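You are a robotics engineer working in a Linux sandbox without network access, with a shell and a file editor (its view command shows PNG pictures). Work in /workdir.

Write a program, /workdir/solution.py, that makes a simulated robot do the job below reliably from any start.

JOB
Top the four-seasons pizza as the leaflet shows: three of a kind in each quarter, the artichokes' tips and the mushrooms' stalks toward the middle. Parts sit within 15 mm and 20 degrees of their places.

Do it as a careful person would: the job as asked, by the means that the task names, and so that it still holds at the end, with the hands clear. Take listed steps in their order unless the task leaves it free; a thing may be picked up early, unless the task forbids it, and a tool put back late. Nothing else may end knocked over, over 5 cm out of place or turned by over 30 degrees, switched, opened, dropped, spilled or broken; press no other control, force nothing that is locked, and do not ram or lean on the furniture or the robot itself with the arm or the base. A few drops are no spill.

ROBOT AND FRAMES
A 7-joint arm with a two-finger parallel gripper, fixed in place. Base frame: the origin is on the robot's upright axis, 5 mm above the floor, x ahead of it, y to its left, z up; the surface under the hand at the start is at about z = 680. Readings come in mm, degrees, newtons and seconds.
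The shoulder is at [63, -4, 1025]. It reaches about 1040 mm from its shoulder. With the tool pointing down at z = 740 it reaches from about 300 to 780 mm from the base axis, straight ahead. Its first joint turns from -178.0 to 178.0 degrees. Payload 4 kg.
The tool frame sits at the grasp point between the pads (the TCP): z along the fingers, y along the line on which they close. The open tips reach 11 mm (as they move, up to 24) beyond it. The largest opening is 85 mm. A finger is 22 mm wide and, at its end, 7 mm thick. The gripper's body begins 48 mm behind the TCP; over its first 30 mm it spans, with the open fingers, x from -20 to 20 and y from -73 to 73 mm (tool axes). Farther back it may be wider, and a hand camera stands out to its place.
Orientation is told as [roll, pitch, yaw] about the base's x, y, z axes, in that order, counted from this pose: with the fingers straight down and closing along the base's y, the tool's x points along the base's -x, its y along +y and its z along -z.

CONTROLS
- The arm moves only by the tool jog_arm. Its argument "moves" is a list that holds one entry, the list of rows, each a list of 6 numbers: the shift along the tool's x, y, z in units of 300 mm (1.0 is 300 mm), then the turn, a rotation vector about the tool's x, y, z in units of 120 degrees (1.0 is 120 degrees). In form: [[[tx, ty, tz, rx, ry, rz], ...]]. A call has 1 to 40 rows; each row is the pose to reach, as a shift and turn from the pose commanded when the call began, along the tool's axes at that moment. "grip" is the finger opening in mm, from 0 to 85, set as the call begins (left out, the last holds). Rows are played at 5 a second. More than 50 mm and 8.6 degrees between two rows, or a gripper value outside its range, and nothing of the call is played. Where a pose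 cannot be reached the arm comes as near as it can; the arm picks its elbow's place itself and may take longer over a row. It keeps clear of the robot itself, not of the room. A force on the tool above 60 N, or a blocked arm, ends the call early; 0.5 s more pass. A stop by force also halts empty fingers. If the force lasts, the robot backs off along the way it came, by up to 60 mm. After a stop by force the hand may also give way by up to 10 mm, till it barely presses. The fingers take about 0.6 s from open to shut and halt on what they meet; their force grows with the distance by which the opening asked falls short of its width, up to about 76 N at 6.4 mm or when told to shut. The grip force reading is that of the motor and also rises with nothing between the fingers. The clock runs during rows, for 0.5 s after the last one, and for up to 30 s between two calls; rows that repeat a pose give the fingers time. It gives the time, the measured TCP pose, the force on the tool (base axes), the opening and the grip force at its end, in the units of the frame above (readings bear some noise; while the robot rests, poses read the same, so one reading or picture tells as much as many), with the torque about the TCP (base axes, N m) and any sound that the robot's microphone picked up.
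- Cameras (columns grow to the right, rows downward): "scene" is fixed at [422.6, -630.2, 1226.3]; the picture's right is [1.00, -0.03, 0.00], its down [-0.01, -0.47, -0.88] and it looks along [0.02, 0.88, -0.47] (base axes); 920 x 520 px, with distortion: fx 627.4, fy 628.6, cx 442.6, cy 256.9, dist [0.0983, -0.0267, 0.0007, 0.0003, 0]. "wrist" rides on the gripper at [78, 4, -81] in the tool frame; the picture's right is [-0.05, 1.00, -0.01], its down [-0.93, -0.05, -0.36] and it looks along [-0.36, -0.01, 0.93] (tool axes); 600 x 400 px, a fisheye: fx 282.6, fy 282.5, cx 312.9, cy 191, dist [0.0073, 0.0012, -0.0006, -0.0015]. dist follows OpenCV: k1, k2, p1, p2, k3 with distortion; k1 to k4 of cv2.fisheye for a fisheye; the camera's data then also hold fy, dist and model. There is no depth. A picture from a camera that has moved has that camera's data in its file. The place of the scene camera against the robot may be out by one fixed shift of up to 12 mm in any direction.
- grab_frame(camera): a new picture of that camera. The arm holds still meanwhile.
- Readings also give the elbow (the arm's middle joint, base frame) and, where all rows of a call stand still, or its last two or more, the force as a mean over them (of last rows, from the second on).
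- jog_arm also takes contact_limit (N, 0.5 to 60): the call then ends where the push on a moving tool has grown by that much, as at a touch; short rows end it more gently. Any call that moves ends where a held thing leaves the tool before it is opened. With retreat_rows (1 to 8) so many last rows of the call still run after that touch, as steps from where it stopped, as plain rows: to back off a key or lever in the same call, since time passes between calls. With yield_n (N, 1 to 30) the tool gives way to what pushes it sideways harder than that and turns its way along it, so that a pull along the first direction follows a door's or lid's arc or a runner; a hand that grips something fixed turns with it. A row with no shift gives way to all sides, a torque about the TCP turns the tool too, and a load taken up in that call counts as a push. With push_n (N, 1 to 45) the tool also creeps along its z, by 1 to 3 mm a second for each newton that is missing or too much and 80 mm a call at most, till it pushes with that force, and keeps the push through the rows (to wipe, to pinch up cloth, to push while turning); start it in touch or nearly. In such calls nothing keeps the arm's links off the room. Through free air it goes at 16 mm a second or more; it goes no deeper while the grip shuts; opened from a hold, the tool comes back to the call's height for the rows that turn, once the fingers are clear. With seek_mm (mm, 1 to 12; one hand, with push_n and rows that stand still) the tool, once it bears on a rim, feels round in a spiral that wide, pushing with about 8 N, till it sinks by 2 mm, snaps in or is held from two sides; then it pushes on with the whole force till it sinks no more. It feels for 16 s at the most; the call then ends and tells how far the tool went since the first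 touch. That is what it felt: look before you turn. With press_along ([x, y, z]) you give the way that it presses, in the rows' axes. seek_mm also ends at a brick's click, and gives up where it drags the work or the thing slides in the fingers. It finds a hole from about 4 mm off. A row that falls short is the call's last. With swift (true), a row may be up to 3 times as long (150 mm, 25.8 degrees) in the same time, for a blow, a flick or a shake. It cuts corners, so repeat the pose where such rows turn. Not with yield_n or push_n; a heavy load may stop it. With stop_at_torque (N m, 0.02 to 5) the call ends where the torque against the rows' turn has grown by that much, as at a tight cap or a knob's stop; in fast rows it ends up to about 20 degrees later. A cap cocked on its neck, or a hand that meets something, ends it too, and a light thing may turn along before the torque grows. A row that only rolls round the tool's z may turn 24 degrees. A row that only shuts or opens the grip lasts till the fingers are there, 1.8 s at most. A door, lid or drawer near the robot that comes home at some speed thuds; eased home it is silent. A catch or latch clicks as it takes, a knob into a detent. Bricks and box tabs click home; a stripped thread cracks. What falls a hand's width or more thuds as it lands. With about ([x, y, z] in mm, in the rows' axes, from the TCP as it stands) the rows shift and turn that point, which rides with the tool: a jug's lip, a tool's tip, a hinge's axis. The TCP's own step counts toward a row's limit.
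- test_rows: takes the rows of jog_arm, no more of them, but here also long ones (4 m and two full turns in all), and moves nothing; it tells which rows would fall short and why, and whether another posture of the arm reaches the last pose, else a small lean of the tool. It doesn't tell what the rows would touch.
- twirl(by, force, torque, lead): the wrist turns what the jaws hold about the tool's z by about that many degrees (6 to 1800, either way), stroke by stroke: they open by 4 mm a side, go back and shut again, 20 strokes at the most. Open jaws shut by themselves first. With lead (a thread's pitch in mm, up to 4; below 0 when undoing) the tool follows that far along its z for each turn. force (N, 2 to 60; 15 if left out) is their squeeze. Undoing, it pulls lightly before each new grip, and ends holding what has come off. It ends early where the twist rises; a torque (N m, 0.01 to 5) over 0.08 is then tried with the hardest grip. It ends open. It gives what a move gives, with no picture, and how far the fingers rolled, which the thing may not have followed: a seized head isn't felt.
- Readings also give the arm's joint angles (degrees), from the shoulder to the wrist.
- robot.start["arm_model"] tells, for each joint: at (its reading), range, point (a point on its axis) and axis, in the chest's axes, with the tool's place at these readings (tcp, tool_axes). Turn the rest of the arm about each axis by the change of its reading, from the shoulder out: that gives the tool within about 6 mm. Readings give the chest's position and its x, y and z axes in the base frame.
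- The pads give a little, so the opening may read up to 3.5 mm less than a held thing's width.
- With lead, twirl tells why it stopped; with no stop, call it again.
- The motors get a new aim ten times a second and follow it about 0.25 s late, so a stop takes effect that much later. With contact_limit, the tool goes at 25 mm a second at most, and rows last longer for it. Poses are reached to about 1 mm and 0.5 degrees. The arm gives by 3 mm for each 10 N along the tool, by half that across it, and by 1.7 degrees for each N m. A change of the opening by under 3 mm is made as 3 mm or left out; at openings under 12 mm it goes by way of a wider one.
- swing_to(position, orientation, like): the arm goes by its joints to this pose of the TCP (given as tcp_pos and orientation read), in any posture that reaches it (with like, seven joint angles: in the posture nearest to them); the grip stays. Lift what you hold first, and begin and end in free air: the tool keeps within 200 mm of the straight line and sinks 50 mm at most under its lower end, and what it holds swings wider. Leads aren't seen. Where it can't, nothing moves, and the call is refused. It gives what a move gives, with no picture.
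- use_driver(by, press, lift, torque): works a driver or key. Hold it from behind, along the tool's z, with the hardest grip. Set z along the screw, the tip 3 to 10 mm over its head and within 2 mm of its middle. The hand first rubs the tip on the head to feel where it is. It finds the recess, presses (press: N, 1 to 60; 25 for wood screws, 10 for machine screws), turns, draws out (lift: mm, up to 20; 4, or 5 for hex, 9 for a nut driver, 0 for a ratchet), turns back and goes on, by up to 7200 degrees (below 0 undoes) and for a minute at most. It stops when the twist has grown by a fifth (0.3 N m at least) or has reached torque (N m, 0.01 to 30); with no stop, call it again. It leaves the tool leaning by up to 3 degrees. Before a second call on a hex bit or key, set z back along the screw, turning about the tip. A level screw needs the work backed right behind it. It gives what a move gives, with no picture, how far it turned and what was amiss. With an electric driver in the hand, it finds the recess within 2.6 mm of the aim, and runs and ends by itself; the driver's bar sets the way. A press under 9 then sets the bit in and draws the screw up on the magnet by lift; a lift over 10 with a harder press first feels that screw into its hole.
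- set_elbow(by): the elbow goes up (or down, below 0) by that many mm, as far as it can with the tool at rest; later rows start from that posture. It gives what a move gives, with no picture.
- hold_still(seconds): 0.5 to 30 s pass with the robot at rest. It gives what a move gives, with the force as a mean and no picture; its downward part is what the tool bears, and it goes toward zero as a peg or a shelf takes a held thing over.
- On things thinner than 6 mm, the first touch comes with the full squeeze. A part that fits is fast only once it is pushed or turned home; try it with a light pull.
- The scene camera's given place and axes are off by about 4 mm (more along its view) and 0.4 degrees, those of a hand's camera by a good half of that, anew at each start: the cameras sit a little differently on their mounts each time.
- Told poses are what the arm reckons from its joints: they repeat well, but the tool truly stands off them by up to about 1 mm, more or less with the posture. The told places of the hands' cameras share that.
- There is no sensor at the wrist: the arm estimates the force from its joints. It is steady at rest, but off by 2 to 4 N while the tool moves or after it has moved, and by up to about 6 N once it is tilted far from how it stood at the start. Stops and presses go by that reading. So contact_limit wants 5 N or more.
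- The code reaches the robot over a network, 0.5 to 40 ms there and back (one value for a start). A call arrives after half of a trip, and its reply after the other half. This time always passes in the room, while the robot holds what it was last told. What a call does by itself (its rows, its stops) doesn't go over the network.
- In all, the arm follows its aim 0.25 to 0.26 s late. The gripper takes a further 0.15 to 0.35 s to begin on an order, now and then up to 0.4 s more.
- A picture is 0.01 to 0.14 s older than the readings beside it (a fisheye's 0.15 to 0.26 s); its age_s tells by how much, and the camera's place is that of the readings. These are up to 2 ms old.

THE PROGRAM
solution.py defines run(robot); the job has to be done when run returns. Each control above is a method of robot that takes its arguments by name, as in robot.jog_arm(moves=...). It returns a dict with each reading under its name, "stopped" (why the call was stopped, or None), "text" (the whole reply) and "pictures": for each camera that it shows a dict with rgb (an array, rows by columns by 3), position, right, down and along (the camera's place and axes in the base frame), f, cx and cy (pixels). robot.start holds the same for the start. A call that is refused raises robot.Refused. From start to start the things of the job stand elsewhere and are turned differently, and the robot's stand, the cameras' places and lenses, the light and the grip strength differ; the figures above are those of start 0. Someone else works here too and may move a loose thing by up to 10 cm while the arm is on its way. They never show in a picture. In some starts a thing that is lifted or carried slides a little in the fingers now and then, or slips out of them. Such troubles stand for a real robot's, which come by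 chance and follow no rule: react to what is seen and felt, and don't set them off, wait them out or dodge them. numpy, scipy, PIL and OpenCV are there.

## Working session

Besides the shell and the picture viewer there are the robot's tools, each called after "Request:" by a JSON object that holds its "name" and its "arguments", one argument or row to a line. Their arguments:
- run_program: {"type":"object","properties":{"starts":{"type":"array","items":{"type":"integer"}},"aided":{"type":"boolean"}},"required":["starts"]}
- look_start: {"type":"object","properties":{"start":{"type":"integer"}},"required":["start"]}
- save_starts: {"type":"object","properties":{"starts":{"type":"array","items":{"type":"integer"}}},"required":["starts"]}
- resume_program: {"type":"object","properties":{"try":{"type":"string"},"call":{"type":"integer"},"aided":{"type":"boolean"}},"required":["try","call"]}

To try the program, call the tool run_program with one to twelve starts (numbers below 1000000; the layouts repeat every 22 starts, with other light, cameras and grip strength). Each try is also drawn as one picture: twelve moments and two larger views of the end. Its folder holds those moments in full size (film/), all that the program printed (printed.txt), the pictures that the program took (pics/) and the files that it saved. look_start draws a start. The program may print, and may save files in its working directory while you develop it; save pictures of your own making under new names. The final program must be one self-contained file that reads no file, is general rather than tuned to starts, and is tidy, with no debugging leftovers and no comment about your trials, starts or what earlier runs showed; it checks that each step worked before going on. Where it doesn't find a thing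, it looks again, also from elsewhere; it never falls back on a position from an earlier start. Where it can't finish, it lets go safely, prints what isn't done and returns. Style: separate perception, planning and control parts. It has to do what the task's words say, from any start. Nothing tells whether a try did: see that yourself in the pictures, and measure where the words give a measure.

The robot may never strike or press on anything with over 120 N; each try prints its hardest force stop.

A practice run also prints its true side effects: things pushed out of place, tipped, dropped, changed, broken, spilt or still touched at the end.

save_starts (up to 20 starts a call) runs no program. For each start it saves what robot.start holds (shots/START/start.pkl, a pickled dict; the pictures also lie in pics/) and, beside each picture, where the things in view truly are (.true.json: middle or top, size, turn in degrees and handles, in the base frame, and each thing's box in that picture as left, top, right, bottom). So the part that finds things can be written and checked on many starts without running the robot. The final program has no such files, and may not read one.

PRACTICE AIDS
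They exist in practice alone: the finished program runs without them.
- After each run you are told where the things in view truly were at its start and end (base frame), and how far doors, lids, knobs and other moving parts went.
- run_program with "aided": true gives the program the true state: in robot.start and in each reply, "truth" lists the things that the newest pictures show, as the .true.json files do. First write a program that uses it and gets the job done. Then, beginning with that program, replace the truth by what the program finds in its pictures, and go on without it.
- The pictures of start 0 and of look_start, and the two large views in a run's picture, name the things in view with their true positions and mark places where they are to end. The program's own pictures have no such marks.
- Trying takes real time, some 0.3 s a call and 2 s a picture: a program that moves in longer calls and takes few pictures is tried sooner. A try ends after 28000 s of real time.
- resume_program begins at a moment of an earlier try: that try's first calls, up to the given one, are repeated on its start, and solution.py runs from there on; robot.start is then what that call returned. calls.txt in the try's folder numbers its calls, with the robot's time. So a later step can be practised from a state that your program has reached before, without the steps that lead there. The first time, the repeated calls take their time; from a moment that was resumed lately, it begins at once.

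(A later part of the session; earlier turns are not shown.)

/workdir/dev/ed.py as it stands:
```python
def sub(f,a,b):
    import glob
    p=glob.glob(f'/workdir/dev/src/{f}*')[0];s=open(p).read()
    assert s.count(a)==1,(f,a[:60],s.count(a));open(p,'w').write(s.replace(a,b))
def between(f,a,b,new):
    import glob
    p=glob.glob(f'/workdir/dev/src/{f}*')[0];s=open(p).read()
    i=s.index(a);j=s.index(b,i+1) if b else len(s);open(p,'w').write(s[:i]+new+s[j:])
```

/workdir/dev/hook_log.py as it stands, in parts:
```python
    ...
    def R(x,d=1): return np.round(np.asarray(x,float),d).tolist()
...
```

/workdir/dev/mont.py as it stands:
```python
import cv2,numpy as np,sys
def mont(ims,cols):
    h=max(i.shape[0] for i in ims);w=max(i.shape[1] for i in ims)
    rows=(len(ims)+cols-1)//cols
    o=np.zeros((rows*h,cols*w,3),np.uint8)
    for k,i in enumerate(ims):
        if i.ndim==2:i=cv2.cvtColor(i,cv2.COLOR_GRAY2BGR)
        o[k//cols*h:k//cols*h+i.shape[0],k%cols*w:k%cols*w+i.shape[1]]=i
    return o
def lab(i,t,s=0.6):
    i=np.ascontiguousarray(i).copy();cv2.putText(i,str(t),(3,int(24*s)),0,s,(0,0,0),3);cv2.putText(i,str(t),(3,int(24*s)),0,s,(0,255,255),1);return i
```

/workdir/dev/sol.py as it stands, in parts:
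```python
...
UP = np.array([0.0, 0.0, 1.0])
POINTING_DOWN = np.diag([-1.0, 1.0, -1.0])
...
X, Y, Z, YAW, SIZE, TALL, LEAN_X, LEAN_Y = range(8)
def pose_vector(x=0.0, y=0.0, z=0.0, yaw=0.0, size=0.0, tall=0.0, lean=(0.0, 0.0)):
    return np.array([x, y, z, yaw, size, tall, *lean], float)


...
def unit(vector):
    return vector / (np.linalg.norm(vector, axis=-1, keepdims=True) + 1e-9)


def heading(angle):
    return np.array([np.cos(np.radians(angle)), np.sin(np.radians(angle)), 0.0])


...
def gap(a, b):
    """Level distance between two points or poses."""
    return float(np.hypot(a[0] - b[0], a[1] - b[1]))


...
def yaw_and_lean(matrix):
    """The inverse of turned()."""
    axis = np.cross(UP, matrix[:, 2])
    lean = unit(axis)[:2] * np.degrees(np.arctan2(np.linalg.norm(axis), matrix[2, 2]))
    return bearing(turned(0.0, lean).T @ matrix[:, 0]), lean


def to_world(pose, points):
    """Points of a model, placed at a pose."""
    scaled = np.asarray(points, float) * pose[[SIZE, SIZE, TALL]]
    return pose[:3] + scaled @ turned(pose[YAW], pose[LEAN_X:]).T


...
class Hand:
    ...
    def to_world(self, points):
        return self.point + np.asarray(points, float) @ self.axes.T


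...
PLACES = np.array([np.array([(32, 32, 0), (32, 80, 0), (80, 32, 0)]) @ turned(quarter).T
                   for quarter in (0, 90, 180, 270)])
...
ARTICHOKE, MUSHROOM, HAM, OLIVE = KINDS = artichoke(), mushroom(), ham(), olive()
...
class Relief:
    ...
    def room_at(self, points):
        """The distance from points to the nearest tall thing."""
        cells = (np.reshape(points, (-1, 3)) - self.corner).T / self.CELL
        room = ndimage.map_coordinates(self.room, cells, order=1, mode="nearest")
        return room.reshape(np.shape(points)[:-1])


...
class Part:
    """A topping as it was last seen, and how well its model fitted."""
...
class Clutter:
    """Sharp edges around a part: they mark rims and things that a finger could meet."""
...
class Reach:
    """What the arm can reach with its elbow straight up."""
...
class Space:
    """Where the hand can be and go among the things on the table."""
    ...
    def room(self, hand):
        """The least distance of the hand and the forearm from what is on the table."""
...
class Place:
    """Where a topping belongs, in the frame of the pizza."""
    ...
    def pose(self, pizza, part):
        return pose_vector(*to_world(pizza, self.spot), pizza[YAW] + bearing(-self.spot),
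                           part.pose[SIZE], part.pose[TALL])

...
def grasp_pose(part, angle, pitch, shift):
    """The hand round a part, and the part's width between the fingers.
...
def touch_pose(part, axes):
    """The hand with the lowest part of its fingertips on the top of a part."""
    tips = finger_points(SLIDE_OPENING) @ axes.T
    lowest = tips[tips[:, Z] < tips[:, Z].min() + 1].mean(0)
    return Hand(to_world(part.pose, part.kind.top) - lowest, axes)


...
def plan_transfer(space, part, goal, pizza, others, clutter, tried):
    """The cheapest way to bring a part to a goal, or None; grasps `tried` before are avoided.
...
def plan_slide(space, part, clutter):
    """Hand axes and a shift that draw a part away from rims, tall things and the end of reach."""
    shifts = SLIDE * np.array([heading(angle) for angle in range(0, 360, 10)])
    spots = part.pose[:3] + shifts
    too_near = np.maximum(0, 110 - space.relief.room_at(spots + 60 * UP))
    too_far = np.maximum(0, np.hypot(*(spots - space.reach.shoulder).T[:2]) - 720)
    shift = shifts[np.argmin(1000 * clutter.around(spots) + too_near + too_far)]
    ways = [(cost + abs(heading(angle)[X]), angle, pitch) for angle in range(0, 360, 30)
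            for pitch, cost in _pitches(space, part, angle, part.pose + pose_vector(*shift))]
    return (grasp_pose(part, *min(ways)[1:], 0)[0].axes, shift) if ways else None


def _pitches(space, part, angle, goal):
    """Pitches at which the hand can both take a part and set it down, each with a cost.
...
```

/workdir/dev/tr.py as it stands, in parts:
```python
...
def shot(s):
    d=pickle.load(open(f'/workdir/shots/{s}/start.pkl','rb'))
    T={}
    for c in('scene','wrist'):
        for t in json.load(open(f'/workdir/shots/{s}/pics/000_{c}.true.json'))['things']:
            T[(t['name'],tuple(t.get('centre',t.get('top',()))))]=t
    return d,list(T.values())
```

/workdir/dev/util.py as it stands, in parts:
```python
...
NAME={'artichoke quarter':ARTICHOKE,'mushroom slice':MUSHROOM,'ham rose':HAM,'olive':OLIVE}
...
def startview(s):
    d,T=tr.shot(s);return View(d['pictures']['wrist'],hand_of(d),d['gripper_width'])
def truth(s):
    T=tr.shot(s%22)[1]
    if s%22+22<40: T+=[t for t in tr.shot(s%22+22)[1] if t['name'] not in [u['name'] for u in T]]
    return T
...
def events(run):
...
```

```bash
cd /workdir && cat dev/src/30_pizza.py dev/src/35_relief.py dev/src/40_parts.py dev/src/45_leaflet.py
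```

```text
def mount_error(views):
    """How far the camera sits from its told place (tool axes), judged by the open fingers."""
    def rate(errors):
        total = 0
        for view in views:
            yaw, lean = yaw_and_lean(view.hand.axes @ POINTING_DOWN)
            poses = np.tile(pose_vector(*view.hand.point, yaw, 1, 1, lean), (len(errors), 1))
            poses[:, :3] -= errors @ view.hand.axes.T
            total = total + match(view, PADS, poses, np.ones(view.rgb.shape[:2], np.float32))[:, 0]
        return total

    errors = np.array(list(itertools.product(range(-6, 7), range(-6, 7), range(-9, 10))), float)
    return climb(rate, errors[rate(errors).argmax()], np.full(3, 0.6))[0]


def spot_pizza(view):
    """The pizza's pose in one picture, taking its size as usual, and the fit's score."""
    step, depth = 4.0, 400.0
    grid = plane_grid(view.position - depth * UP, 700, step)
    channels, seen = view.sample(grid, view.channels, view.clear)
    guesses = []
    for size in np.geomspace(0.6, 1.7, 22):
        radius = np.linalg.norm(plane_grid((0, 0, 0), 165 * size, step), axis=-1) / size

        def mean(channel, inner, outer):
            ring = ((radius >= inner) & (radius < outer)).astype(np.float32)
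            share = cv2.filter2D(seen, -1, ring / ring.sum())
            total = cv2.filter2D(channels[..., channel] * seen, -1, ring / ring.sum())
            return np.where(share > 0.4, total / np.maximum(share, 0.4), np.nan)

        redder = np.clip(mean(1, 0, 112) - mean(1, 120, 138), 0, None)
        brighter = np.clip(mean(0, 120, 138) - mean(0, 147, 158), 0, None)
        rating = np.nan_to_num(redder * brighter)
        guesses.append((rating.max(), size, grid.reshape(-1, 3)[rating.argmax()]))
    _, size, point = max(guesses, key=lambda guess: guess[0])
    pose = pose_vector(*(view.position + (point - view.position) / size), 0, 1, USUAL_TALL)
    fits = [fit([view], PIZZA, pose + pose_vector(yaw=yaw), pose_vector(5, 5, 8, 8), rounds=7)
            for yaw in range(0, 90, 18)]
    return max(fits, key=lambda found: found[1])


def nearest_to_rays(origins, points):
    """The point nearest to the sight lines from origins through points."""
    across = [np.eye(3) - np.outer(ray, ray) for ray in unit(np.subtract(points, origins))]
    return np.linalg.solve(sum(across), sum(a @ origin for a, origin in zip(across, origins)))


def detail(image, seen, coarse):
    """An image without its slow changes, and zero where it isn't seen."""
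    seen = seen.astype(np.float32)
    slow = cv2.GaussianBlur(image * seen, (0, 0), coarse)
    return (image - slow / (cv2.GaussianBlur(seen, (0, 0), coarse) + 1e-6)) * seen


def likeness(a, b):
    return float((a * b).sum() / (np.sqrt((a * a).sum() * (b * b).sum()) + 1e-9))


def cheese_pattern(view, pose):
    """The pattern of the cheese on the sauce, in the pizza's own frame."""
    channels, seen = view.sample(to_world(pose, SAUCE_GRID), view.channels, view.clear)
    on_sauce = ((np.linalg.norm(SAUCE_GRID, axis=-1) < SAUCE_RADIUS - 11)
                & (np.abs(SAUCE_GRID[..., :2]).min(-1) > STRIP_HALF_WIDTH + 6) & (seen > 0.99))
    return detail(channels[..., 0] - channels[..., 1], on_sauce, 5)


def speck_pattern(view, grid):
    """The faint specks in the bare sauce of a real or drawn pizza, at the points of a grid."""
    channels, seen = view.sample(grid, view.channels, view.clear)
    red = channels @ RED
    bare = ((red > 0.8 * ndimage.percentile_filter(red, 75, 21)) & (red > 0.6 * np.percentile(red, 70))
            & (np.linalg.norm(SAUCE_GRID, axis=-1) < SAUCE_RADIUS - 4) & (seen > 0.99))
    bare = ndimage.distance_transform_edt(bare) > 3.5
    specks = detail(channels @ WARM, bare, 3)
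    return np.tanh(specks / np.sqrt(4 * (specks ** 2).sum() / (bare.sum() + 1) + 1e-9))


def measure_pizza(views):
    """The pizza's pose from pictures taken side by side; its z is that of the sauce."""
    spots = [spot_pizza(view)[0] for view in views]
    pose = spots[0].copy()
    pose[:3] = nearest_to_rays([view.position for view in views], [spot[:3] for spot in spots])
    pose[SIZE] = (views[0].position[Z] - pose[Z]) / (views[0].position[Z] - spots[0][Z])
    pose, _ = fit(views, PIZZA, pose, pose_vector(2, 2, 3, 1, 0.015), rounds=12)

    def agreement(z):
        patterns = [cheese_pattern(view, np.r_[pose[:Z], z, pose[YAW:]]) for view in views]
        return sum(likeness(a, b) for a, b in itertools.combinations(patterns, 2))

    pose[Z] = max(pose[Z] + np.arange(-6, 6, 0.25), key=agreement) - CHEESE_THICKNESS
    return fit(views, PIZZA, pose, pose_vector(1, 1, 0, 0.5, 0.01))


def quarter_turn(views, pizza, specks):
    """The pizza's pose, of the four that look alike, whose specks lie most like the drawn ones."""
    seen = sum(speck_pattern(view, to_world(pizza, SAUCE_GRID)) for view in views)
    turns = max(range(4), key=lambda turns: likeness(np.rot90(seen, turns), specks))
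    return pizza + pose_vector(yaw=90 * turns)


def follow_pizza(views, pizza):
    """The pose of a pizza of known level and size that may have been shifted or turned."""
    spot, _ = spot_pizza(views[0])
    sight = spot[:3] - views[0].position
    moved = pizza.copy()
    moved[:3] = spot[:3] + sight * (pizza[Z] - spot[Z]) / sight[Z]
    moved[YAW] += wrap(spot[YAW] - pizza[YAW], 90)
    return max((fit(views, PIZZA, pose, pose_vector(2, 2, 0, 1)) for pose in (pizza, moved)),
               key=lambda found: found[1])


def pizza_in_place(view, pizza):
    pose, _ = fit([view], PIZZA, pizza, pose_vector(1, 1, 0, 0.5), rounds=5, count=50)
    return (match(view, PIZZA, pose[None])[0, 0] > 0.35 and gap(pose, pizza) < 4
            and abs(pose[YAW] - pizza[YAW]) < 2.5)


class DepthMap:
    """Depths under the first of two pictures that were taken side by side."""
    FOCAL, HALF, DISPARITIES = 200.0, 320, 112

    def __init__(self, first, second):
        self.origin = first.position
        self.base = np.linalg.norm(second.position - first.position)
        across = unit(second.position - first.position)
        along = unit(np.cross(across, UP))
        self.axes = np.array([across, along, np.cross(across, along)])
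        (left, seen), (right, also_seen) = (view.sample(view.position + self.rays(1), view.rgb,
                                                        view.clear) for view in (first, second))
        matcher = cv2.StereoSGBM_create(0, self.DISPARITIES, 5, P1=300, P2=2400, disp12MaxDiff=1,
                                        preFilterCap=31, uniquenessRatio=12, speckleWindowSize=80,
                                        speckleRange=1, mode=cv2.STEREO_SGBM_MODE_HH)
        border = ((0, 0), (self.DISPARITIES, 0), (0, 0))
        shift = matcher.compute(np.pad(left, border), np.pad(right, border))
        shift = shift[:, self.DISPARITIES:] / 16.0
        rows, columns = np.indices(shift.shape)
        partner = np.clip(columns - shift, 0, 2 * self.HALF).astype(int)
        both = ndimage.binary_erosion(seen > 0.99, iterations=3)
        both &= ndimage.binary_erosion(also_seen > 0.99, iterations=3)[rows, partner]
        self.shift = np.where(both & (shift > 2), shift, np.nan).astype(np.float32)

    def rays(self, step):
        return plane_grid(self.axes[2] * self.FOCAL, self.HALF, step, *self.axes[:2])

    def points(self, lowest, highest):
        points = self.origin + self.rays(2) * (self.base / self.shift[::2, ::2, None])
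        return points[(points[..., 2] > lowest) & (points[..., 2] < highest)]

    def verdict(self, points):
        """Per point: 1 if a surface is seen there, -1 if something behind it, else 0."""
        local = (points - self.origin) @ self.axes.T
        scale = self.FOCAL / np.maximum(local[:, 2], 1)
        column, row = np.round(local[:, :2].T * scale + self.HALF).astype(int)
        inside = (np.minimum(column, row) >= 0) & (np.maximum(column, row) <= 2 * self.HALF)
        ratio = np.where(inside, self.shift[row * inside, column * inside], np.nan)
        ratio = ratio / (self.base * scale)
        return (np.abs(ratio - 1) < 0.04).astype(np.int8) - (ratio < 0.93)


class Relief:
    """The height of what stands on the table, and the free room around it."""
    CELL, HALF, LOWEST, TALL, HIGHEST = 10.0, 850.0, 36.0, 92.0, 340.0

    def __init__(self, pairs, middle, table):
        self.table = table
        self.corner = np.r_[middle[:2] - self.HALF, table]
        maps = [DepthMap(*pair) for pair in pairs]
        points = np.vstack([depths.points(table + self.LOWEST, table + self.HIGHEST)
                            for depths in maps])
        points = points[np.abs(points[:, :2] - middle[:2]).max(1) < self.HALF]
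        verdicts = np.array([depths.verdict(points) for depths in maps])
        agreeing, denying = (verdicts > 0).sum(0), (verdicts < 0).sum(0)
        self.points = points[(agreeing >= 2) & (agreeing > denying)]
        self.heights = np.zeros((round(2 * self.HALF / self.CELL) + 1,) * 2)
        cells = tuple(np.round((self.points - self.corner)[:, :2].T / self.CELL).astype(int))
        np.maximum.at(self.heights, cells, self.points[:, 2] - table)
        counts = np.zeros_like(self.heights)
        np.add.at(counts, cells, 1)
        self.heights[ndimage.uniform_filter(counts, 3) < 1.5] = 0
        # Reflections in steel pass for low things, so only what rises higher is kept.
        things, count = ndimage.label(self.heights > 0, np.ones((3, 3)))
        tall_cells = np.bincount(things[self.heights > self.TALL], minlength=count + 1)
        self.heights[tall_cells[things] < 6] = 0
        self.heights[ndimage.distance_transform_edt(self.heights <= self.TALL, self.CELL) > 55] = 0
        self.heights *= ndimage.binary_opening(self.heights > 0, np.ones((3, 3))) | (self.heights > self.TALL)
        levels = np.arange(0, self.HIGHEST + 150, self.CELL)
        solid = (self.heights[..., None] > 0) & (levels < self.heights[..., None] + self.CELL / 2)
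        solid[0, 0, 0] = True
        self.room = ndimage.distance_transform_edt(~solid, self.CELL).astype(np.float32)

    def room_at(self, points):
        """The distance from points to the nearest tall thing."""
        cells = (np.reshape(points, (-1, 3)) - self.corner).T / self.CELL
        room = ndimage.map_coordinates(self.room, cells, order=1, mode="nearest")
        return room.reshape(np.shape(points)[:-1])


@dataclass(eq=False)
class Part:
    """A topping as it was last seen, and how well its model fitted."""
    kind: Kind
    pose: np.ndarray
    score: float


class Mosaic:
    """Pictures merged into one that is seen from straight above."""

    def __init__(self, views, middle, half, step):
        self.grid, self.step = plane_grid(middle, half, step), step
        total, weights = 0.0, 0.0
        for view in views:
            channels, seen = view.sample(self.grid, view.channels, view.clear)
            steepness = cv2.resize(view.steepness(self.grid[::8, ::8]), seen.shape)
            weight = ((seen > 0.99) * (steepness > 0.5) * steepness ** 60).astype(np.float32)
            total, weights = total + channels * weight[..., None], weights + weight
        self.seen = weights > 0
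        nearest = ndimage.distance_transform_edt(~self.seen, return_distances=False,
                                                 return_indices=True)
        self.channels = (total / (weights[..., None] + 1e-30))[tuple(nearest)]
        self.edges = cv2.split(edge_field(self.channels) * self.seen[..., None])

    def _summed(self, image, offsets, weights):
        """At each cell, the weighted sum of an image at level offsets from it."""
        cells = np.round(offsets[:, :2] / self.step).astype(int)
        half = np.abs(cells).max()
        kernel = np.zeros((2 * half + 1,) * 2, np.float32)
        np.add.at(kernel, (cells[:, 1] + half, cells[:, 0] + half), weights)
        return cv2.filter2D(image, -1, kernel)

    def scores(self, shape, yaw, size):
        """What score() gives for a shape of this turn and size, at every cell."""
        frame = (turned(yaw) * size * (shape.radii or 1)).T
        tops = shape.edges[shape.edges[:, 6] == 0]
        points, (u, v, _) = tops[:, :3] @ frame, unit(tops[:, 3:6] @ frame).T
        total = (self._summed(self.edges[0], points, (v * v - u * u) / len(tops))
                 - self._summed(self.edges[1], points, 2 * u * v / len(tops)))
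        for channel, high, low in shape.contrasts:
            values, points = self.channels @ np.float32(channel), np.r_[high, low] @ frame
            wanted, share = np.r_[np.ones(len(high)), -np.ones(len(low))], 1 / len(points)
            spread = np.sqrt(self._summed(values ** 2, points, share)
                             - self._summed(values, points, share) ** 2 + 0.04 ** 2)
            agreement = self._summed(values, points, (wanted - wanted.mean()) * share) / spread
            total += agreement / len(shape.contrasts)
        return total / 2 * self.seen

    def guesses(self, shape, period, like, allowed, count=7):
        """The likeliest poses of a shape; size, height and level are those of pose `like`."""
        best, turn = np.zeros((2, *self.seen.shape), np.float32)
        for yaw in np.arange(0, period, 15):
            scores = self.scores(shape, yaw, like[SIZE]) * allowed
            turn[scores > best] = yaw
            best = np.maximum(best, scores)
        peaks = (best == ndimage.maximum_filter(best, round(30 / self.step))) & (best > 0.12)
        order = np.argsort(-best[peaks])[:count]
        return [pose_vector(x, y, like[Z], yaw, like[SIZE], like[TALL])
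                for (x, y, _), yaw in zip(self.grid[peaks][order], turn[peaks][order])]


def find_parts(views, kinds, like, half, relief):
    """What looks like toppings within `half` of pose `like`, the likeliest first."""
    step = (views[0].position[Z] - like[Z]) / 320
    mosaic = Mosaic(views, like[:3] + 12 * UP, half, step)
    allowed = relief.room_at(mosaic.grid) > 12
    found = []
    for kind, shape in ((kind, shape) for kind in kinds for shape in kind.shapes):
        for guess in mosaic.guesses(shape, kind.period, like, allowed):
            seeing = [view for view in views if view.shows(guess[:3], 20)]
            seeing.sort(key=lambda view: -view.steepness(guess[:3]))
            if len(seeing) >= 2:
                found.append(Part(kind, *fit(seeing[:4], shape, guess, pose_vector(1.5, 1.5, 5, 8),
                                             rounds=7)))
    found = sorted((part for part in found if part.score > LIKELY), key=lambda part: -part.score)
    return [part for index, part in enumerate(found)
            if all(gap(part.pose, better.pose) > 14 for better in found[:index])]


def track(view, part, shift, turn):
    """A part in one picture, at its known level and within a shift and turn of its pose."""
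    shape = part.kind.shapes[0]
    turns = np.arange(-min(turn, part.kind.period / 2), min(turn + 1, part.kind.period / 2), 15)
    spots = plane_grid(part.pose[:3], shift, 1.5).reshape(-1, 3)
    poses = np.c_[spots, np.tile(part.pose[YAW:], (len(spots), 1))]
    leaders = []
    for trials in (poses + pose_vector(yaw=yaw) for yaw in turns):
        ratings = score([view], shape, trials)
        leaders.append((trials[ratings.argmax()], ratings.max()))
    leaders.sort(key=lambda found: -found[1])
    fits = [fit([view], shape, pose, pose_vector(0.7, 0.7, 0, 8), rounds=6, count=60)
            for pose, _ in leaders[:3]]
    return Part(part.kind, *max(fits, key=lambda found: found[1]))


def shown(part, view):
    """Whether a part that was tracked is really in the picture; flat views fit less well."""
    return part.score > part.kind.sure - 0.4 * max(0, 0.8 - view.steepness(part.pose[:3]))


def refine(views, part):
    """A part's pose from several pictures; it leans only if that fits much better."""
    shape = part.kind.shapes[0]
    level = Part(part.kind, *fit(views, shape, part.pose, pose_vector(0.5, 0.5, 1, 4)))
    if shape.radii:
        return level
    rise = np.radians(10) * part.kind.height
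    leaning = Part(part.kind, *fit(views, shape, level.pose, [
        pose_vector(x=0.7), pose_vector(y=0.7), pose_vector(z=1.5), pose_vector(yaw=4),
        pose_vector(y=rise, lean=(10, 0)), pose_vector(x=-rise, lean=(0, 10))], rounds=12))
    better = leaning.score > level.score + 0.05 and np.hypot(*leaning.pose[LEAN_X:]) > 8
    return leaning if better else level


def measure_part(views, part):
    """A part near where it was last seen, from close pictures taken side by side."""
    upright = Part(part.kind, np.r_[part.pose[:LEAN_X], 0, 0], 0.0)
    spots = [track(view, upright, 12, 180) for view in views]
    top = 0.8 * part.kind.height * UP
    pose = max(spots, key=lambda spot: spot.score).pose.copy()
    pose[:3] = nearest_to_rays([view.position for view in views],
                               [spot.pose[:3] + top for spot in spots]) - top
    return refine(views, Part(part.kind, pose, 0.0))


class Clutter:
    """Sharp edges around a part: they mark rims and things that a finger could meet."""
    HALF = 70

    def __init__(self, views, part):
        self.middle = part.pose[:3] + 8 * UP
        grid = plane_grid(self.middle, self.HALF, 1.0)
        own = to_world(part.pose, np.r_[part.kind.footprint, part.kind.body])
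        fields, count = [], 1e-3
        for view in views:
            mask = view.clear.copy()
            cv2.fillConvexPoly(mask, cv2.convexHull(view.project(own).round().astype(np.int32)), 0)
            channels, seen = view.sample(grid, view.channels, mask)
            seen = ndimage.distance_transform_edt(seen > 0.99) > 5
            fields.append(edge_field(channels) * seen[..., None])
            count += seen
        sharp = np.clip((np.linalg.norm(fields, axis=-1).sum(0) / count - 0.4) / 0.25, 0, 1)
        hidden = self._run_on(unit(sum(fields)) * sharp[..., None], count > 1)
        self.density = cv2.GaussianBlur(np.where(count > 1, sharp, hidden), (0, 0), 1.5)

    @staticmethod
    def _run_on(field, seen):
        """Straight edges, drawn on into what the part hides."""
        lines, ticks = [], plane_grid((0, 0, 0), 35, 1.0)
        for angle in range(0, 180, 5):
            kernel = np.clip(1 - np.abs(ticks @ heading(angle)), 0, 1)
            lines.append(cv2.filter2D(field @ heading(2 * angle)[:2], -1, kernel)
                         / np.maximum(cv2.filter2D(seen.astype(float), -1, kernel), 20))
        return np.clip((np.max(lines, axis=0) - 0.35) / 0.3, 0, 1)

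    def _at(self, image, points):
        return ndimage.map_coordinates(image, np.moveaxis(points - self.middle, -1, 0)[1::-1] + self.HALF,
                                       order=1)

    def around(self, points):
        """The share of the ground about each point that sharp edges take up."""
        return self._at(ndimage.gaussian_filter(self.density, 18), points)

    def area_met(self, hand, width, opening):
        """How much of the ground that closing fingers sweep lies on or behind a sharp edge."""
        side, x, y = np.meshgrid((1, -1), np.arange(-FINGER_HALF_WIDTH, FINGER_HALF_WIDTH + 1),
                                 np.arange(opening / 2 + FINGER_THICKNESS, width / 2, -1))
        points = hand.to_world(np.stack([x, side * y, np.full_like(x, tip_reach(opening))], -1))
        return np.maximum.accumulate(self._at(self.density, points)[..., ::-1] ** 3, axis=-1).sum()


def find_drawing(views, relief):
    """The pose of the leaflet's last picture, the finished pizza from above, or None."""
    if len(relief.points) < 500:
        return None
    random = np.random.default_rng(0)
    points = random.choice(relief.points, 5000)
    a, b, c = random.choice(points, (3, 1000))
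    normals = unit(np.cross(b - a, c - a))
    on_plane = np.abs(points @ normals.T - (a * normals).sum(1)) < 5
    sloping = np.abs(np.abs(normals[:, 2]) - 0.55) < 0.35
    sheet = points[on_plane[:, (on_plane.sum(0) * sloping).argmax()]]
    sheet = sheet[np.linalg.norm(sheet - np.median(sheet, 0), axis=1) < 260]
    normal = np.linalg.svd(sheet - sheet.mean(0), full_matrices=False)[2][2]
    normal *= np.sign(normal[2])
    right = unit(np.cross(UP, normal))
    up = np.cross(normal, right)

    spots = plane_grid(sheet.mean(0), 240, 5.0, right, up).reshape(-1, 3)
    spots = spots[np.abs(spots[:, 2] - relief.table - 65) < 40]
    yaw, lean = yaw_and_lean(np.c_[right, -normal, up])
    poses = np.array([pose_vector(*spot, yaw, size, size, lean)
                      for spot in spots for size in (0.33, 0.38, 0.43)])
    facing = sorted(views, key=lambda view: -unit(view.position - sheet.mean(0)) @ normal)[:9]
    ratings = np.sort([score([view], DRAWN_PIZZA, poses) for view in facing], 0)[-3:].mean(0)
    good = ratings > max(0.35, 0.7 * ratings.max())
    if not good.any():
        return None
    across = poses[:, :3] @ right
    return poses[(ratings * (across > across[good].max() - 40)).argmax()]


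def fit_drawing(view, drawing):
    pose, _ = fit([view], DRAWN_PIZZA, drawing, pose_vector(4, 4, 4, 2, 0.02, 0.02), count=300)
    return fit([view], DRAWN_PIZZA, pose, pose_vector(0.5, 0.5, 0.5, 2, 0.01, 0.01, (2, 2)),
               rounds=12, count=200)


def read_drawing(views, drawing):
    """The kind in each quarter of the drawn pizza, its sauce's specks and the fit's score."""
    inward = -unit(PLACES)[:, :, None]
    middles = PLACES[:, :, None] + inward * np.array([-7, -3, 3, 7])[:, None]
    flanks = PLACES[:, :, None] + np.cross(UP, inward) * np.array([-15, -13, 13, 15])[:, None]
    middle, flank, specks, scores = 0.0, 0.0, 0.0, []
    for view in views:
        pose, rating = fit_drawing(view, drawing)
        middle, flank = (total + view.sample(to_world(pose, on_page(points).reshape(4, -1, 3)),
                                             view.channels)[0].mean(1)
                         for total, points in ((middle, middles), (flank, flanks)))
        specks += speck_pattern(view, to_world(pose, on_page(SAUCE_GRID)))
        scores.append(rating)
    # Ham roses and olives are both drawn dark; the roses are the wider.
    signs = {ARTICHOKE: 2 * middle @ GREEN, MUSHROOM: middle @ BRIGHT,
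             HAM: -flank @ BRIGHT, OLIVE: (flank - middle) @ BRIGHT}
    quarters = max(itertools.permutations(KINDS),
                   key=lambda kinds: sum(signs[kind][index] for index, kind in enumerate(kinds)))
    return quarters, specks, min(scores)
```

View /workdir/runs/021_start1/film.png

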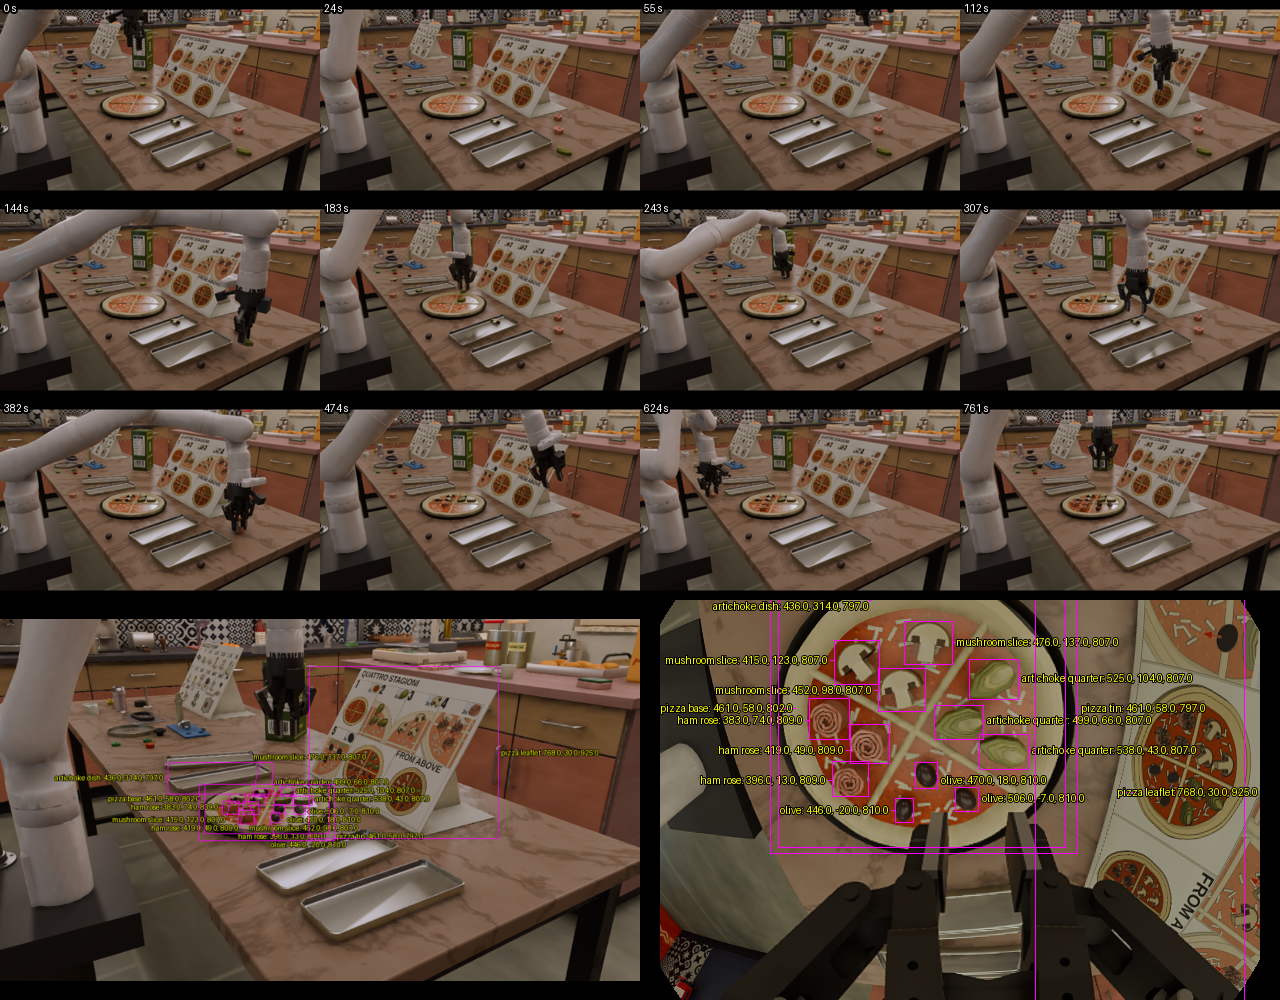

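```bash
cd /workdir && cat dev/hook_log.py | head -150; cat dev/t_rel3.py; sed -n 1,60p dev/util.py
```

```text
# ---- dev hook ----
_run=run
def run(robot):
    import pickle,time,traceback,builtins
    G=globals();log=open('log.txt','w',buffering=1);ev=open('ev.pkl','wb');S=dict(n=0,truth=[],depth=0,cook=None);t0=time.time()
    NM={'artichoke':'artichoke quarter','mushroom':'mushroom slice'}
    def L(*a): builtins.print(*a,file=log)
    def R(x,d=1): return np.round(np.asarray(x,float),d).tolist()
    def plain(x):
        if isinstance(x,View):return ('view',getattr(x,'id',-1))
        if isinstance(x,Part):return ('part',x.kind.name,x.pose.copy(),x.score)
        if isinstance(x,Hand):return ('hand',x.point,x.axes)
        if isinstance(x,Kind):return ('kind',x.name)
        if isinstance(x,Transfer):return dict(x.__dict__)
        if isinstance(x,(list,tuple)):return [plain(y) for y in x]
        if isinstance(x,np.ndarray):return x.copy()
        return x if isinstance(x,(int,float,str,np.floating,np.bool_)) else None
    def true_of(p):
        T=[t for t in S['truth'] if t['name']==NM.get(p.kind.name,p.kind.name) and 'centre' in t]
        if not T:return ''
        t=min(T,key=lambda t:gap(t['centre'],p.pose))
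        return f" err {R(p.pose[:2]-t['centre'][:2])} z{p.pose[2]-t['foot_top_z'][0]:.1f} yaw{wrap(p.pose[3]-t['yaw'],p.kind.period):.0f} tilt{t['tilt']}"
    def show(x):
        if isinstance(x,Part):return f"{x.kind.name[:4]} {R(x.pose[:4])} {R(x.pose[4:],2)} s{x.score:.2f}"+true_of(x)
        if isinstance(x,Transfer):return str(R([*x.way,x.opening,x.extra_turn,x.cost]))+' HEM'*int(x.area_met>11 or x.cost>55)
        if isinstance(x,(list,tuple)):return '; '.join(show(y) for y in x[:16])
        if isinstance(x,np.ndarray):return str(R(x,2)) if x.size<10 else ''
        if isinstance(x,Kind):return x.name
        return str(x)[:40]
    def spy(name):
        f=G[name]
        def g(*a,**k):
            A=plain(a);S['depth']+=1;t=time.process_time()
            try:r=f(*a,**k)
            finally:S['depth']-=1
            if not S['depth']:L(f"  {name}[{S['n']}] {time.process_time()-t:.1f}s",show(r));pickle.dump((name,A,plain(r)),ev)
            return r
        G[name]=g
    for n in 'track measure_part pose_in_hand plan_transfer measure_pizza follow_pizza pizza_in_place find_parts find_drawing read_drawing mount_error quarter_turn'.split():
        if n in G:spy(n)
    def look(self):
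        r=self.robot.grab_frame(camera='wrist');v=View(r['pictures']['wrist'],self.hand,self.opening,self.mount_error)
        S['n']+=1;v.id=S['n'];T=r.get('truth') or [];S['truth']=T['things'] if isinstance(T,dict) else T
        pickle.dump(('look',v.id,{**{k:v.__dict__[k] for k in('opening','position','axes','focal','centre','lens')},'png':cv2.imencode('.png',v.rgb)[1],'hand':(v.hand.point,v.hand.axes),'truth':S['truth']}),ev);ev.flush()
        return v
    Arm.look=look
    _arr=Arm._arrived
    def arr(self,reading,goal):
        r=_arr(self,reading,goal)
        if S.get('feel') is not None:S['feel'].append((f"{self.hand.point[2]-goal.point[2]:.1f}/{self.push:.1f}" if S.get('press') else f"{reading['grasp_force']}")+'!'*(not r));return r
        y,l=yaw_and_lean(self.hand.axes@POINTING_DOWN)
        L(f"    t{reading['time']:.0f}/{time.time()-t0:.0f} at {R(self.hand.point)} y{y:.0f} l{np.hypot(*l):.0f} off {np.linalg.norm(self.hand.point-goal.point):.1f} {np.linalg.norm(turn_between(self.hand,goal)):.1f} w{S.get('ask',85):.1f}/{self.opening} g{reading['grasp_force']} F{reading['contact_force']} j{[int(j) for j in self.joints]}",'STOP '+str(reading['stopped'])[:150] if reading['stopped'] else '',reading.get('sound') or '')
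        return r
    Arm._arrived=arr
    _fo=Arm.follow
    def fo(self,path,opening=None,*a,**k):
        if opening is not None:S['ask']=opening
        return _fo(self,path,opening,*a,**k)
    Arm.follow=fo
    _fe=Arm.feel
    def fe(self):
        S['feel']=[];r=_fe(self);L(f"  feel {S.get('ask',85):.1f} {self.opening} {r:.2f}",*S['feel']);S['feel']=None;return r
    Arm.feel=fe
    _pr=Cook.press
    def pr(self,goal):
        S['feel']=[];S['press']=1
        try:_pr(self,goal)
        finally:L(f"  PRESS {self.arm.commanded.point[2]-goal.point[2]:.1f} g{self.arm.reading['grasp_force']}",*S['feel']);S['feel']=None;S['press']=0
    Cook.press=pr
    _lo=Cook.lower
    def lo(self,goal):
        r=_lo(self,goal)
        if r:L(f"  LEFT {r:.1f}")
        return r
    Cook.lower=lo
    _rel=Relief.__init__
    def rel(self,*a):_rel(self,*a);pickle.dump(('relief',{**self.__dict__,'points':self.points[::8].astype(np.float32),'room':self.room.astype(np.float16)},None),ev)
    Relief.__init__=rel
    _fill=Cook.fill
    def fill(self,place,*a):
        S['cook']=self
        if not self.filled(place,self.FAIR):L('FILL',place.kind.name,R(place.spot[:2]))
        return _fill(self,place,*a)
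    Cook.fill=fill
    G['print']=lambda *a:(builtins.print(*a) if a[0][0].isupper() else 0,L('PRINT',*a))
    try:_run(robot)
    except Exception:L(traceback.format_exc());builtins.print(traceback.format_exc()[-600:])
    c=S['cook']
    if c:pickle.dump(('end',[c.pizza,plain(c.parts)],S['truth']),ev)
    if c:
        try:
            T=[t for t in S['truth'] if t['name']=='pizza base']
            for pl in c.places if T else []:
                P=T[0];pz=pose_vector(*P['centre'][:2],0,c.pizza[3]+wrap(P['yaw']-c.pizza[3],90),P['size'][0]/290,1)
                g=to_world(pz,pl.spot);Q=[t for t in S['truth'] if t['name']==NM.get(pl.kind.name,pl.kind.name)]
                t=min(Q,key=lambda t:gap(t['centre'],g),default=None)
                S.setdefault('res',[]).append(f"{gap(t['centre'],g):.0f}/{abs(wrap(t['yaw']-pz[3]-bearing(-pl.spot),pl.kind.period)):.0f}"+(f"t{t['tilt']}" if t['tilt']>3 else '') if t else 'none')
            L('RESULT',*S.get('res',[]),f"quarter {wrap(T[0]['yaw']-c.pizza[3]):.0f}" if T else c.pizza.round(1))
        except Exception:L(traceback.format_exc())
    ev.close();L('END',round(time.time()-t0))
from util import *
ims=[]
for g in sys.argv[1:]:
    V,E=events(g);R0=[r for n,a,r in E if n=='relief'][0];views=[a for n,a,r in E if n=='find_parts'][0][0]
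    rows=[views[:19],views[19:]];t=time.time();R=Relief([p for r in rows for p in zip(r,r[1:])],R0.corner+R0.HALF,R0.table)
    col=[]
    for r in (R0,R):
        im=cv2.applyColorMap(np.clip(r.heights*.75,0,255).astype(np.uint8),cv2.COLORMAP_TURBO);im[r.heights==0]=0;im=cv2.resize(im,None,fx=3,fy=3,interpolation=0)
        for t in truth(int(g.split('start')[1])):
            if t['name'] in NAME:c=(np.array(t['centre'][:2])-r.corner[:2])*.3+1;cv2.circle(im,(int(c[1]),int(c[0])),4,(255,255,255),1)
        col.append(lab(im[70:-70,70:-70].copy(),g))
    ims.append(np.vstack(col));del V,E,views,rows
cv2.imwrite('view/a.jpg',np.hstack(ims))
import sys,os,glob,json,pickle,time
sys.path.insert(0,'/workdir/dev')
os.system('cat /workdir/dev/src/*.py > /workdir/dev/sol.tmp%d; mv /workdir/dev/sol.tmp%d /workdir/dev/sol.py'%(os.getpid(),os.getpid()))
from sol import *
import sol,tr
from mont import mont,lab
np.set_printoptions(precision=2,suppress=True,linewidth=170)
NAME={'artichoke quarter':ARTICHOKE,'mushroom slice':MUSHROOM,'ham rose':HAM,'olive':OLIVE}
def hand_of(d): return Hand(np.array(d['tcp_pos']),Rotation.from_euler('xyz',d['orientation'],degrees=True).as_matrix()@POINTING_DOWN)
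def startview(s):
    d,T=tr.shot(s);return View(d['pictures']['wrist'],hand_of(d),d['gripper_width'])
def truth(s):
    T=tr.shot(s%22)[1]
    if s%22+22<40: T+=[t for t in tr.shot(s%22+22)[1] if t['name'] not in [u['name'] for u in T]]
    return T
def bgr(v): return v.rgb[...,::-1].copy()
def draw(v,shape,pose,im,k=1,o=(0,0),col=(255,0,0)):
    P=shape.edges[:,:3]
    if shape.radii:P=P*shape.radii+[0,0,shape.radii[2]]
    for p in v.project(to_world(pose,P[shape.edges[:,6]==0])): cv2.circle(im,tuple(int(x) for x in np.round((p-o+.5)*k-.5)),1 if k>2 else 0,col,-1)
    return im
def crop(v,shape,pose,h=50,k=3):
    c=np.round(v.project(pose[:3]+[0,0,8])).astype(int);o=c-h
    im=cv2.resize(cv2.warpAffine(bgr(v),np.array([[1.,0,-o[0]],[0,1,-o[1]]]),(2*h,2*h)),None,fx=k,fy=k,interpolation=2)
    return draw(v,shape,pose,im,k,o)
def revive(x):
    if isinstance(x,dict) and 'rgb' in x:
        v=View.__new__(View);v.__dict__.update(x);v.hand=Hand(*x['hand']);return v
    if isinstance(x,dict):return {k:revive(y) for k,y in x.items()}
    if isinstance(x,list):return [revive(y) for y in x]
    return x
def data(s): return revive(pickle.load(open(sorted(glob.glob(f'/workdir/runs/*_start{s}/data.pkl'))[-1],'rb')))
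def picview(f,opening=85):
    d=json.load(open(f[:-4]+'.json'));d['rgb']=cv2.imread(f)[...,::-1]
    v=View(d,Hand(np.zeros(3),np.eye(3)),opening);v.clear=np.ones(v.rgb.shape[:2],np.float32);return v
def ortho(v,p,half,res,yaw=0):
    g=plane_grid(p[:3],half,res,heading(yaw),-heading(yaw+90));return cv2.remap(bgr(v),v.project(g),None,cv2.INTER_CUBIC)
KN={k.name:k for k in KINDS}
def events(run):
    f=open(glob.glob(f'/workdir/runs/{run}/ev.pkl')[0],'rb');V={};E=[]
    def rv(x):
        if isinstance(x,tuple) and x and isinstance(x[0],str):
            if x[0]=='view':return V.get(x[1])
            if x[0]=='part':return Part(KN[x[1]],x[2],x[3])
            if x[0]=='hand':return Hand(x[1],x[2])
            if x[0]=='kind':return KN[x[1]]
        return [rv(y) for y in x] if isinstance(x,list) else x
    while 1:
        try:n,a,r=pickle.load(f)
        except Exception:break
        if n=='look':
            v=LazyView.__new__(LazyView);v.__dict__.update(r);v.hand=Hand(*r['hand']);v.id=a;V[a]=v
        elif n=='relief':
            x=Relief.__new__(Relief);x.__dict__.update(a);x.room=x.room.astype(np.float32);E.append((n,None,x))
        else:E.append((n,rv(a),rv(r)))
    return V,E
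class LazyView(View):
    @cached_property
    def rgb(self): return cv2.imdecode(self.png,1)
def tru(v,kind,p):
```

```bash
cd /workdir && cat > dev/t_cov.py <<'EOF'
from util import *
class NoC:
    def area_met(s,*a):return 0.
    def around(s,p):return np.zeros(len(p))
ims=[]
for g in sys.argv[1:]:
    s=int(g.split('start')[1]);V,E=events(g);R=[r for n,a,r in E if n=='relief'][0]
    pz=[r for n,a,r in E if n=='measure_pizza'][-1][0];del V,E
    d,_=tr.shot(s);reach=Reach(d);sp=Space(reach,startview(s));sp.relief=R
    im=cv2.applyColorMap(np.clip(R.heights*.75,0,255).astype(np.uint8),cv2.COLORMAP_TURBO);im[R.heights==0]=0;im=cv2.resize(im,None,fx=4,fy=4,interpolation=0)
    px=lambda p:tuple(int(x) for x in ((np.array(p[:2])-R.corner[:2])*.4+2)[::-1])
    rng=np.random.default_rng(0);bad=tot=0;out=[]
    for t in truth(s):
        if t['name'] not in NAME:continue
        c=np.array(t['centre'],float);cv2.circle(im,px(c),6,(255,255,255),1)
        if R.room_at(np.r_[c[:2],R.table+100])>190 and gap(c,reach.shoulder)<780:continue
        for k in range(7):
            p=c+(k>0)*heading(k*60+rng.uniform(-30,30))*rng.uniform(30,100)
            if R.room_at(np.r_[p[:2],R.table+5])<20:continue
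            P=Part(NAME[t['name']],pose_vector(*p[:2],R.table,t['yaw'],pz[SIZE],.95),1)
            ok=plan_slide(sp,P,NoC()) is not None
            ok2=ok or plan_transfer(sp,P,Place(P.kind,PLACES[KINDS.index(P.kind)][0]).pose(pz,P),pz,[],NoC(),[]) is not None
            tot+=1;bad+=not ok2;cv2.circle(im,px(p),2,(0,255,0) if ok else (0,255,255) if ok2 else (0,0,255),-1)
            if k==0 and not ok:out.append((t['name'],c[:2],ok2))
    print(g,bad,tot,out,flush=True)
    ims.append(lab(im[130:-130,90:-90].copy(),g))
while len(ims)%3:ims.append(ims[0]*0)
cv2.imwrite('view/a.jpg',np.vstack([np.hstack(ims[i:i+3]) for i in range(0,len(ims),3)]))
EOF
time python3 dev/t_cov.py 021_start{0,1,2,4,5,9} 022_start{10,21,18}
```

```text
021_start0 0 27 []
021_start1 0 39 []
021_start2 0 53 []
021_start4 0 20 []
021_start5 0 34 []
021_start9 0 21 []
022_start10 2 35 []
022_start21 0 25 []
022_start18 0 20 []
real	0m10.185s
user	0m9.627s
sys	0m0.366s
```

View /workdir/view/a.jpg

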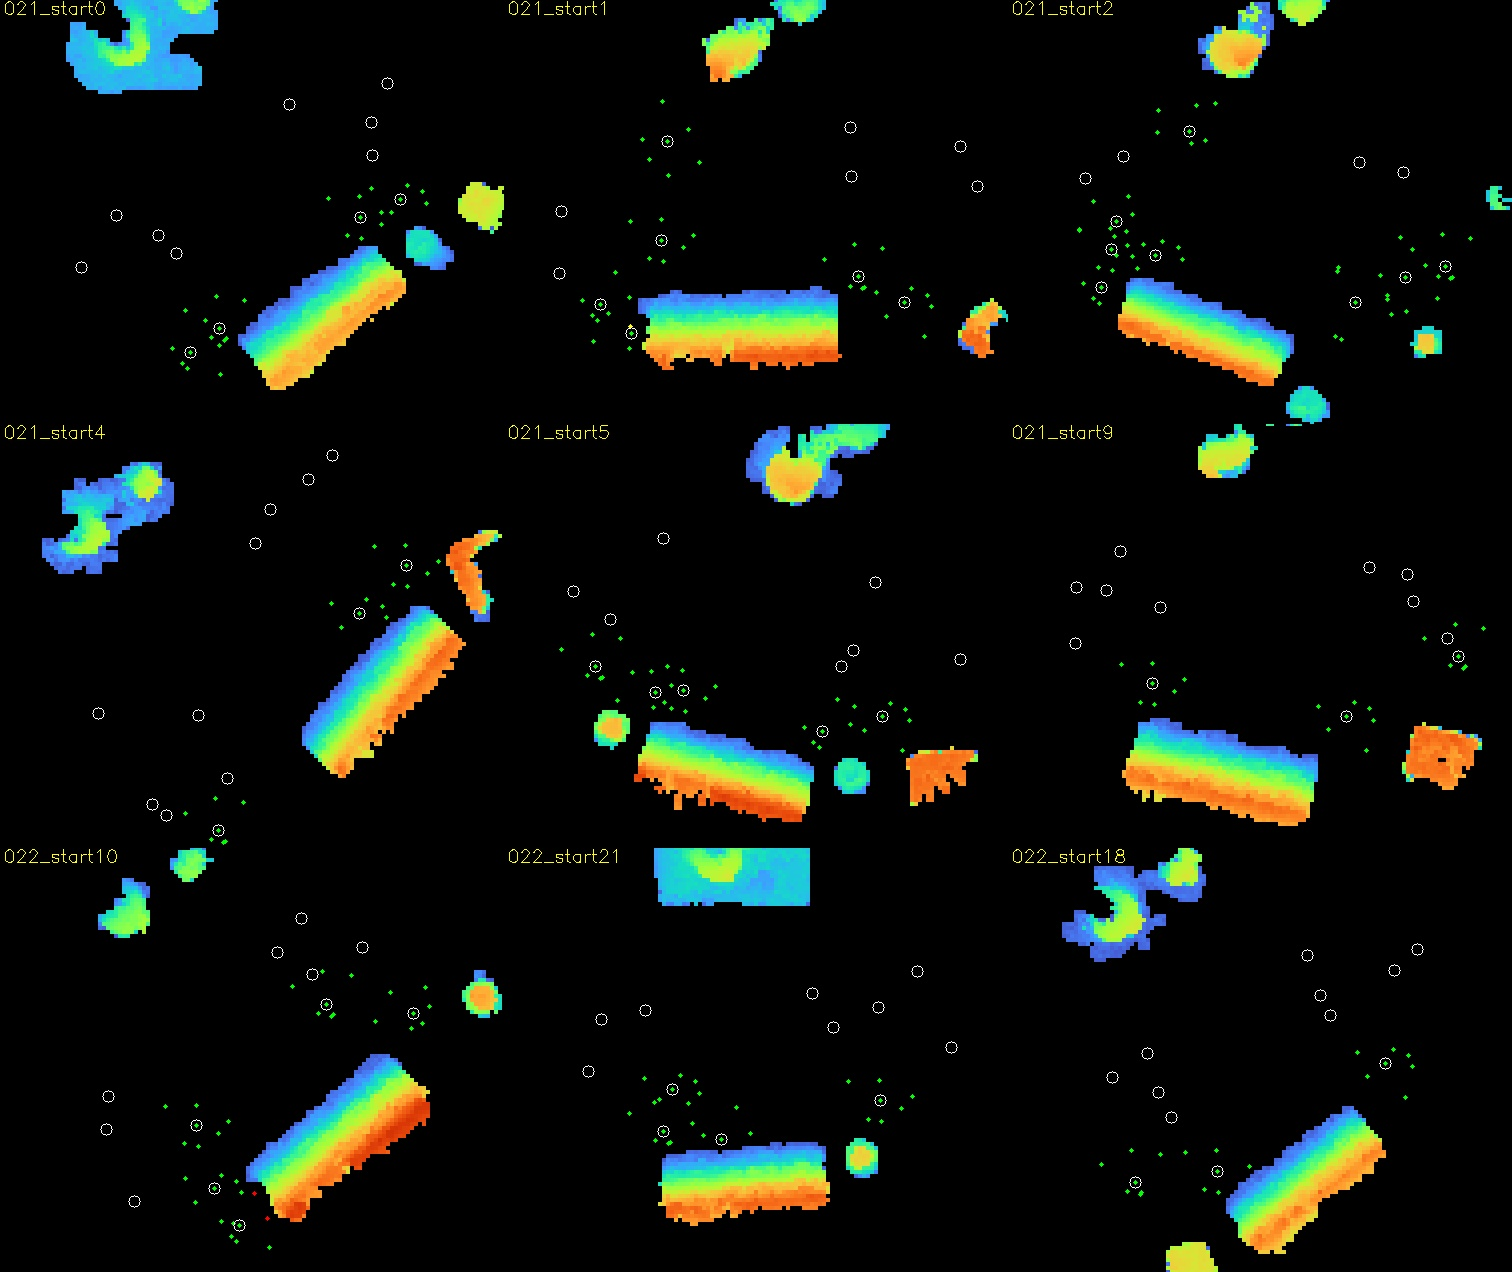

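```bash
cd /workdir && python3 - <<'EOF'
import sys;sys.path.insert(0,'/workdir/dev')
from ed import *
sub('60','''    ways = [(cost + abs(heading(angle)[X]), angle, pitch) for angle in range(0, 360, 30)
            for pitch, cost in _pitches(space, part, angle, part.pose + pose_vector(*shift))]
    return (grasp_pose(part, *min(ways)[1:], 0)[0].axes, shift) if ways else None
''','''    ways = {}
    for lean, angle in itertools.product((0, 12, 24), range(0, 360, 30)):
        pose = part.pose + pose_vector(lean=lean * unit(np.cross(UP, shift))[:2])
        leaning = Part(part.kind, pose, part.score)
        for pitch, cost in _pitches(space, leaning, angle, pose + pose_vector(*shift)):
            ways[cost + 0.5 * lean + abs(heading(angle)[X])] = grasp_pose(leaning, angle, pitch, 0)[0]
    return (ways[min(ways)].axes, shift) if ways else None
''')
EOF
cat > dev/t_cov1.py <<'EOF'
from util import *
class NoC:
    def area_met(s,*a):return 0.
    def around(s,p):return np.zeros(len(p))
g='021_start1';s=1;V,E=events(g);R=[r for n,a,r in E if n=='relief'][0]
d,_=tr.shot(s);reach=Reach(d);sp=Space(reach,startview(s));sp.relief=R
for n,a,r in E:
    if n=='measure_part' and r.kind is HAM and r.pose[0]>750 and r.score>.4:
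        p=plan_slide(sp,r,Clutter(a[0],r))
        if p is None:print(r.pose,None);continue
        h=touch_pose(r,p[0]);print(r.pose,p[1],yaw_and_lean(h.axes@POINTING_DOWN),round(sp.room(h),1),'steep',unit(h.to_world(sp.mount)-r.pose[:3])[2].round(2))
EOF
python3 dev/t_cov1.py; python3 dev/t_cov.py 021_start1 022_start10
```

```text
[ 763.27 -252.82  791.     65.77    0.92    0.95    0.      0.  ] [-10.   -17.32   0.  ] (np.float64(94.54317433839198), array([ 10.74, -13.01])) 1.4 steep 0.8
[ 763.37 -253.23  790.29   70.78    0.92    0.95    0.      0.  ] [-10.   -17.32   0.  ] (np.float64(99.40444871241411), array([ 10.84, -13.88])) -1.8 steep 0.8
[ 852.36 -260.38  789.82   73.61    0.92    0.95    0.      0.  ] None
[ 851.54 -260.84  791.42   74.87    0.92    0.95    0.      0.  ] None
[ 852.04 -260.6   790.05   73.93    0.92    0.95    0.      0.  ] None
[ 852.3  -260.42  790.15   75.15    0.92    0.95    0.      0.  ] None
[ 851.17 -261.04  792.13   76.35    0.92    0.95    0.      0.  ] None
[ 851.07 -261.07  791.49   78.29    0.92    0.95    0.      0.  ] None
021_start1 0 39 []
022_start10 0 35 []
```

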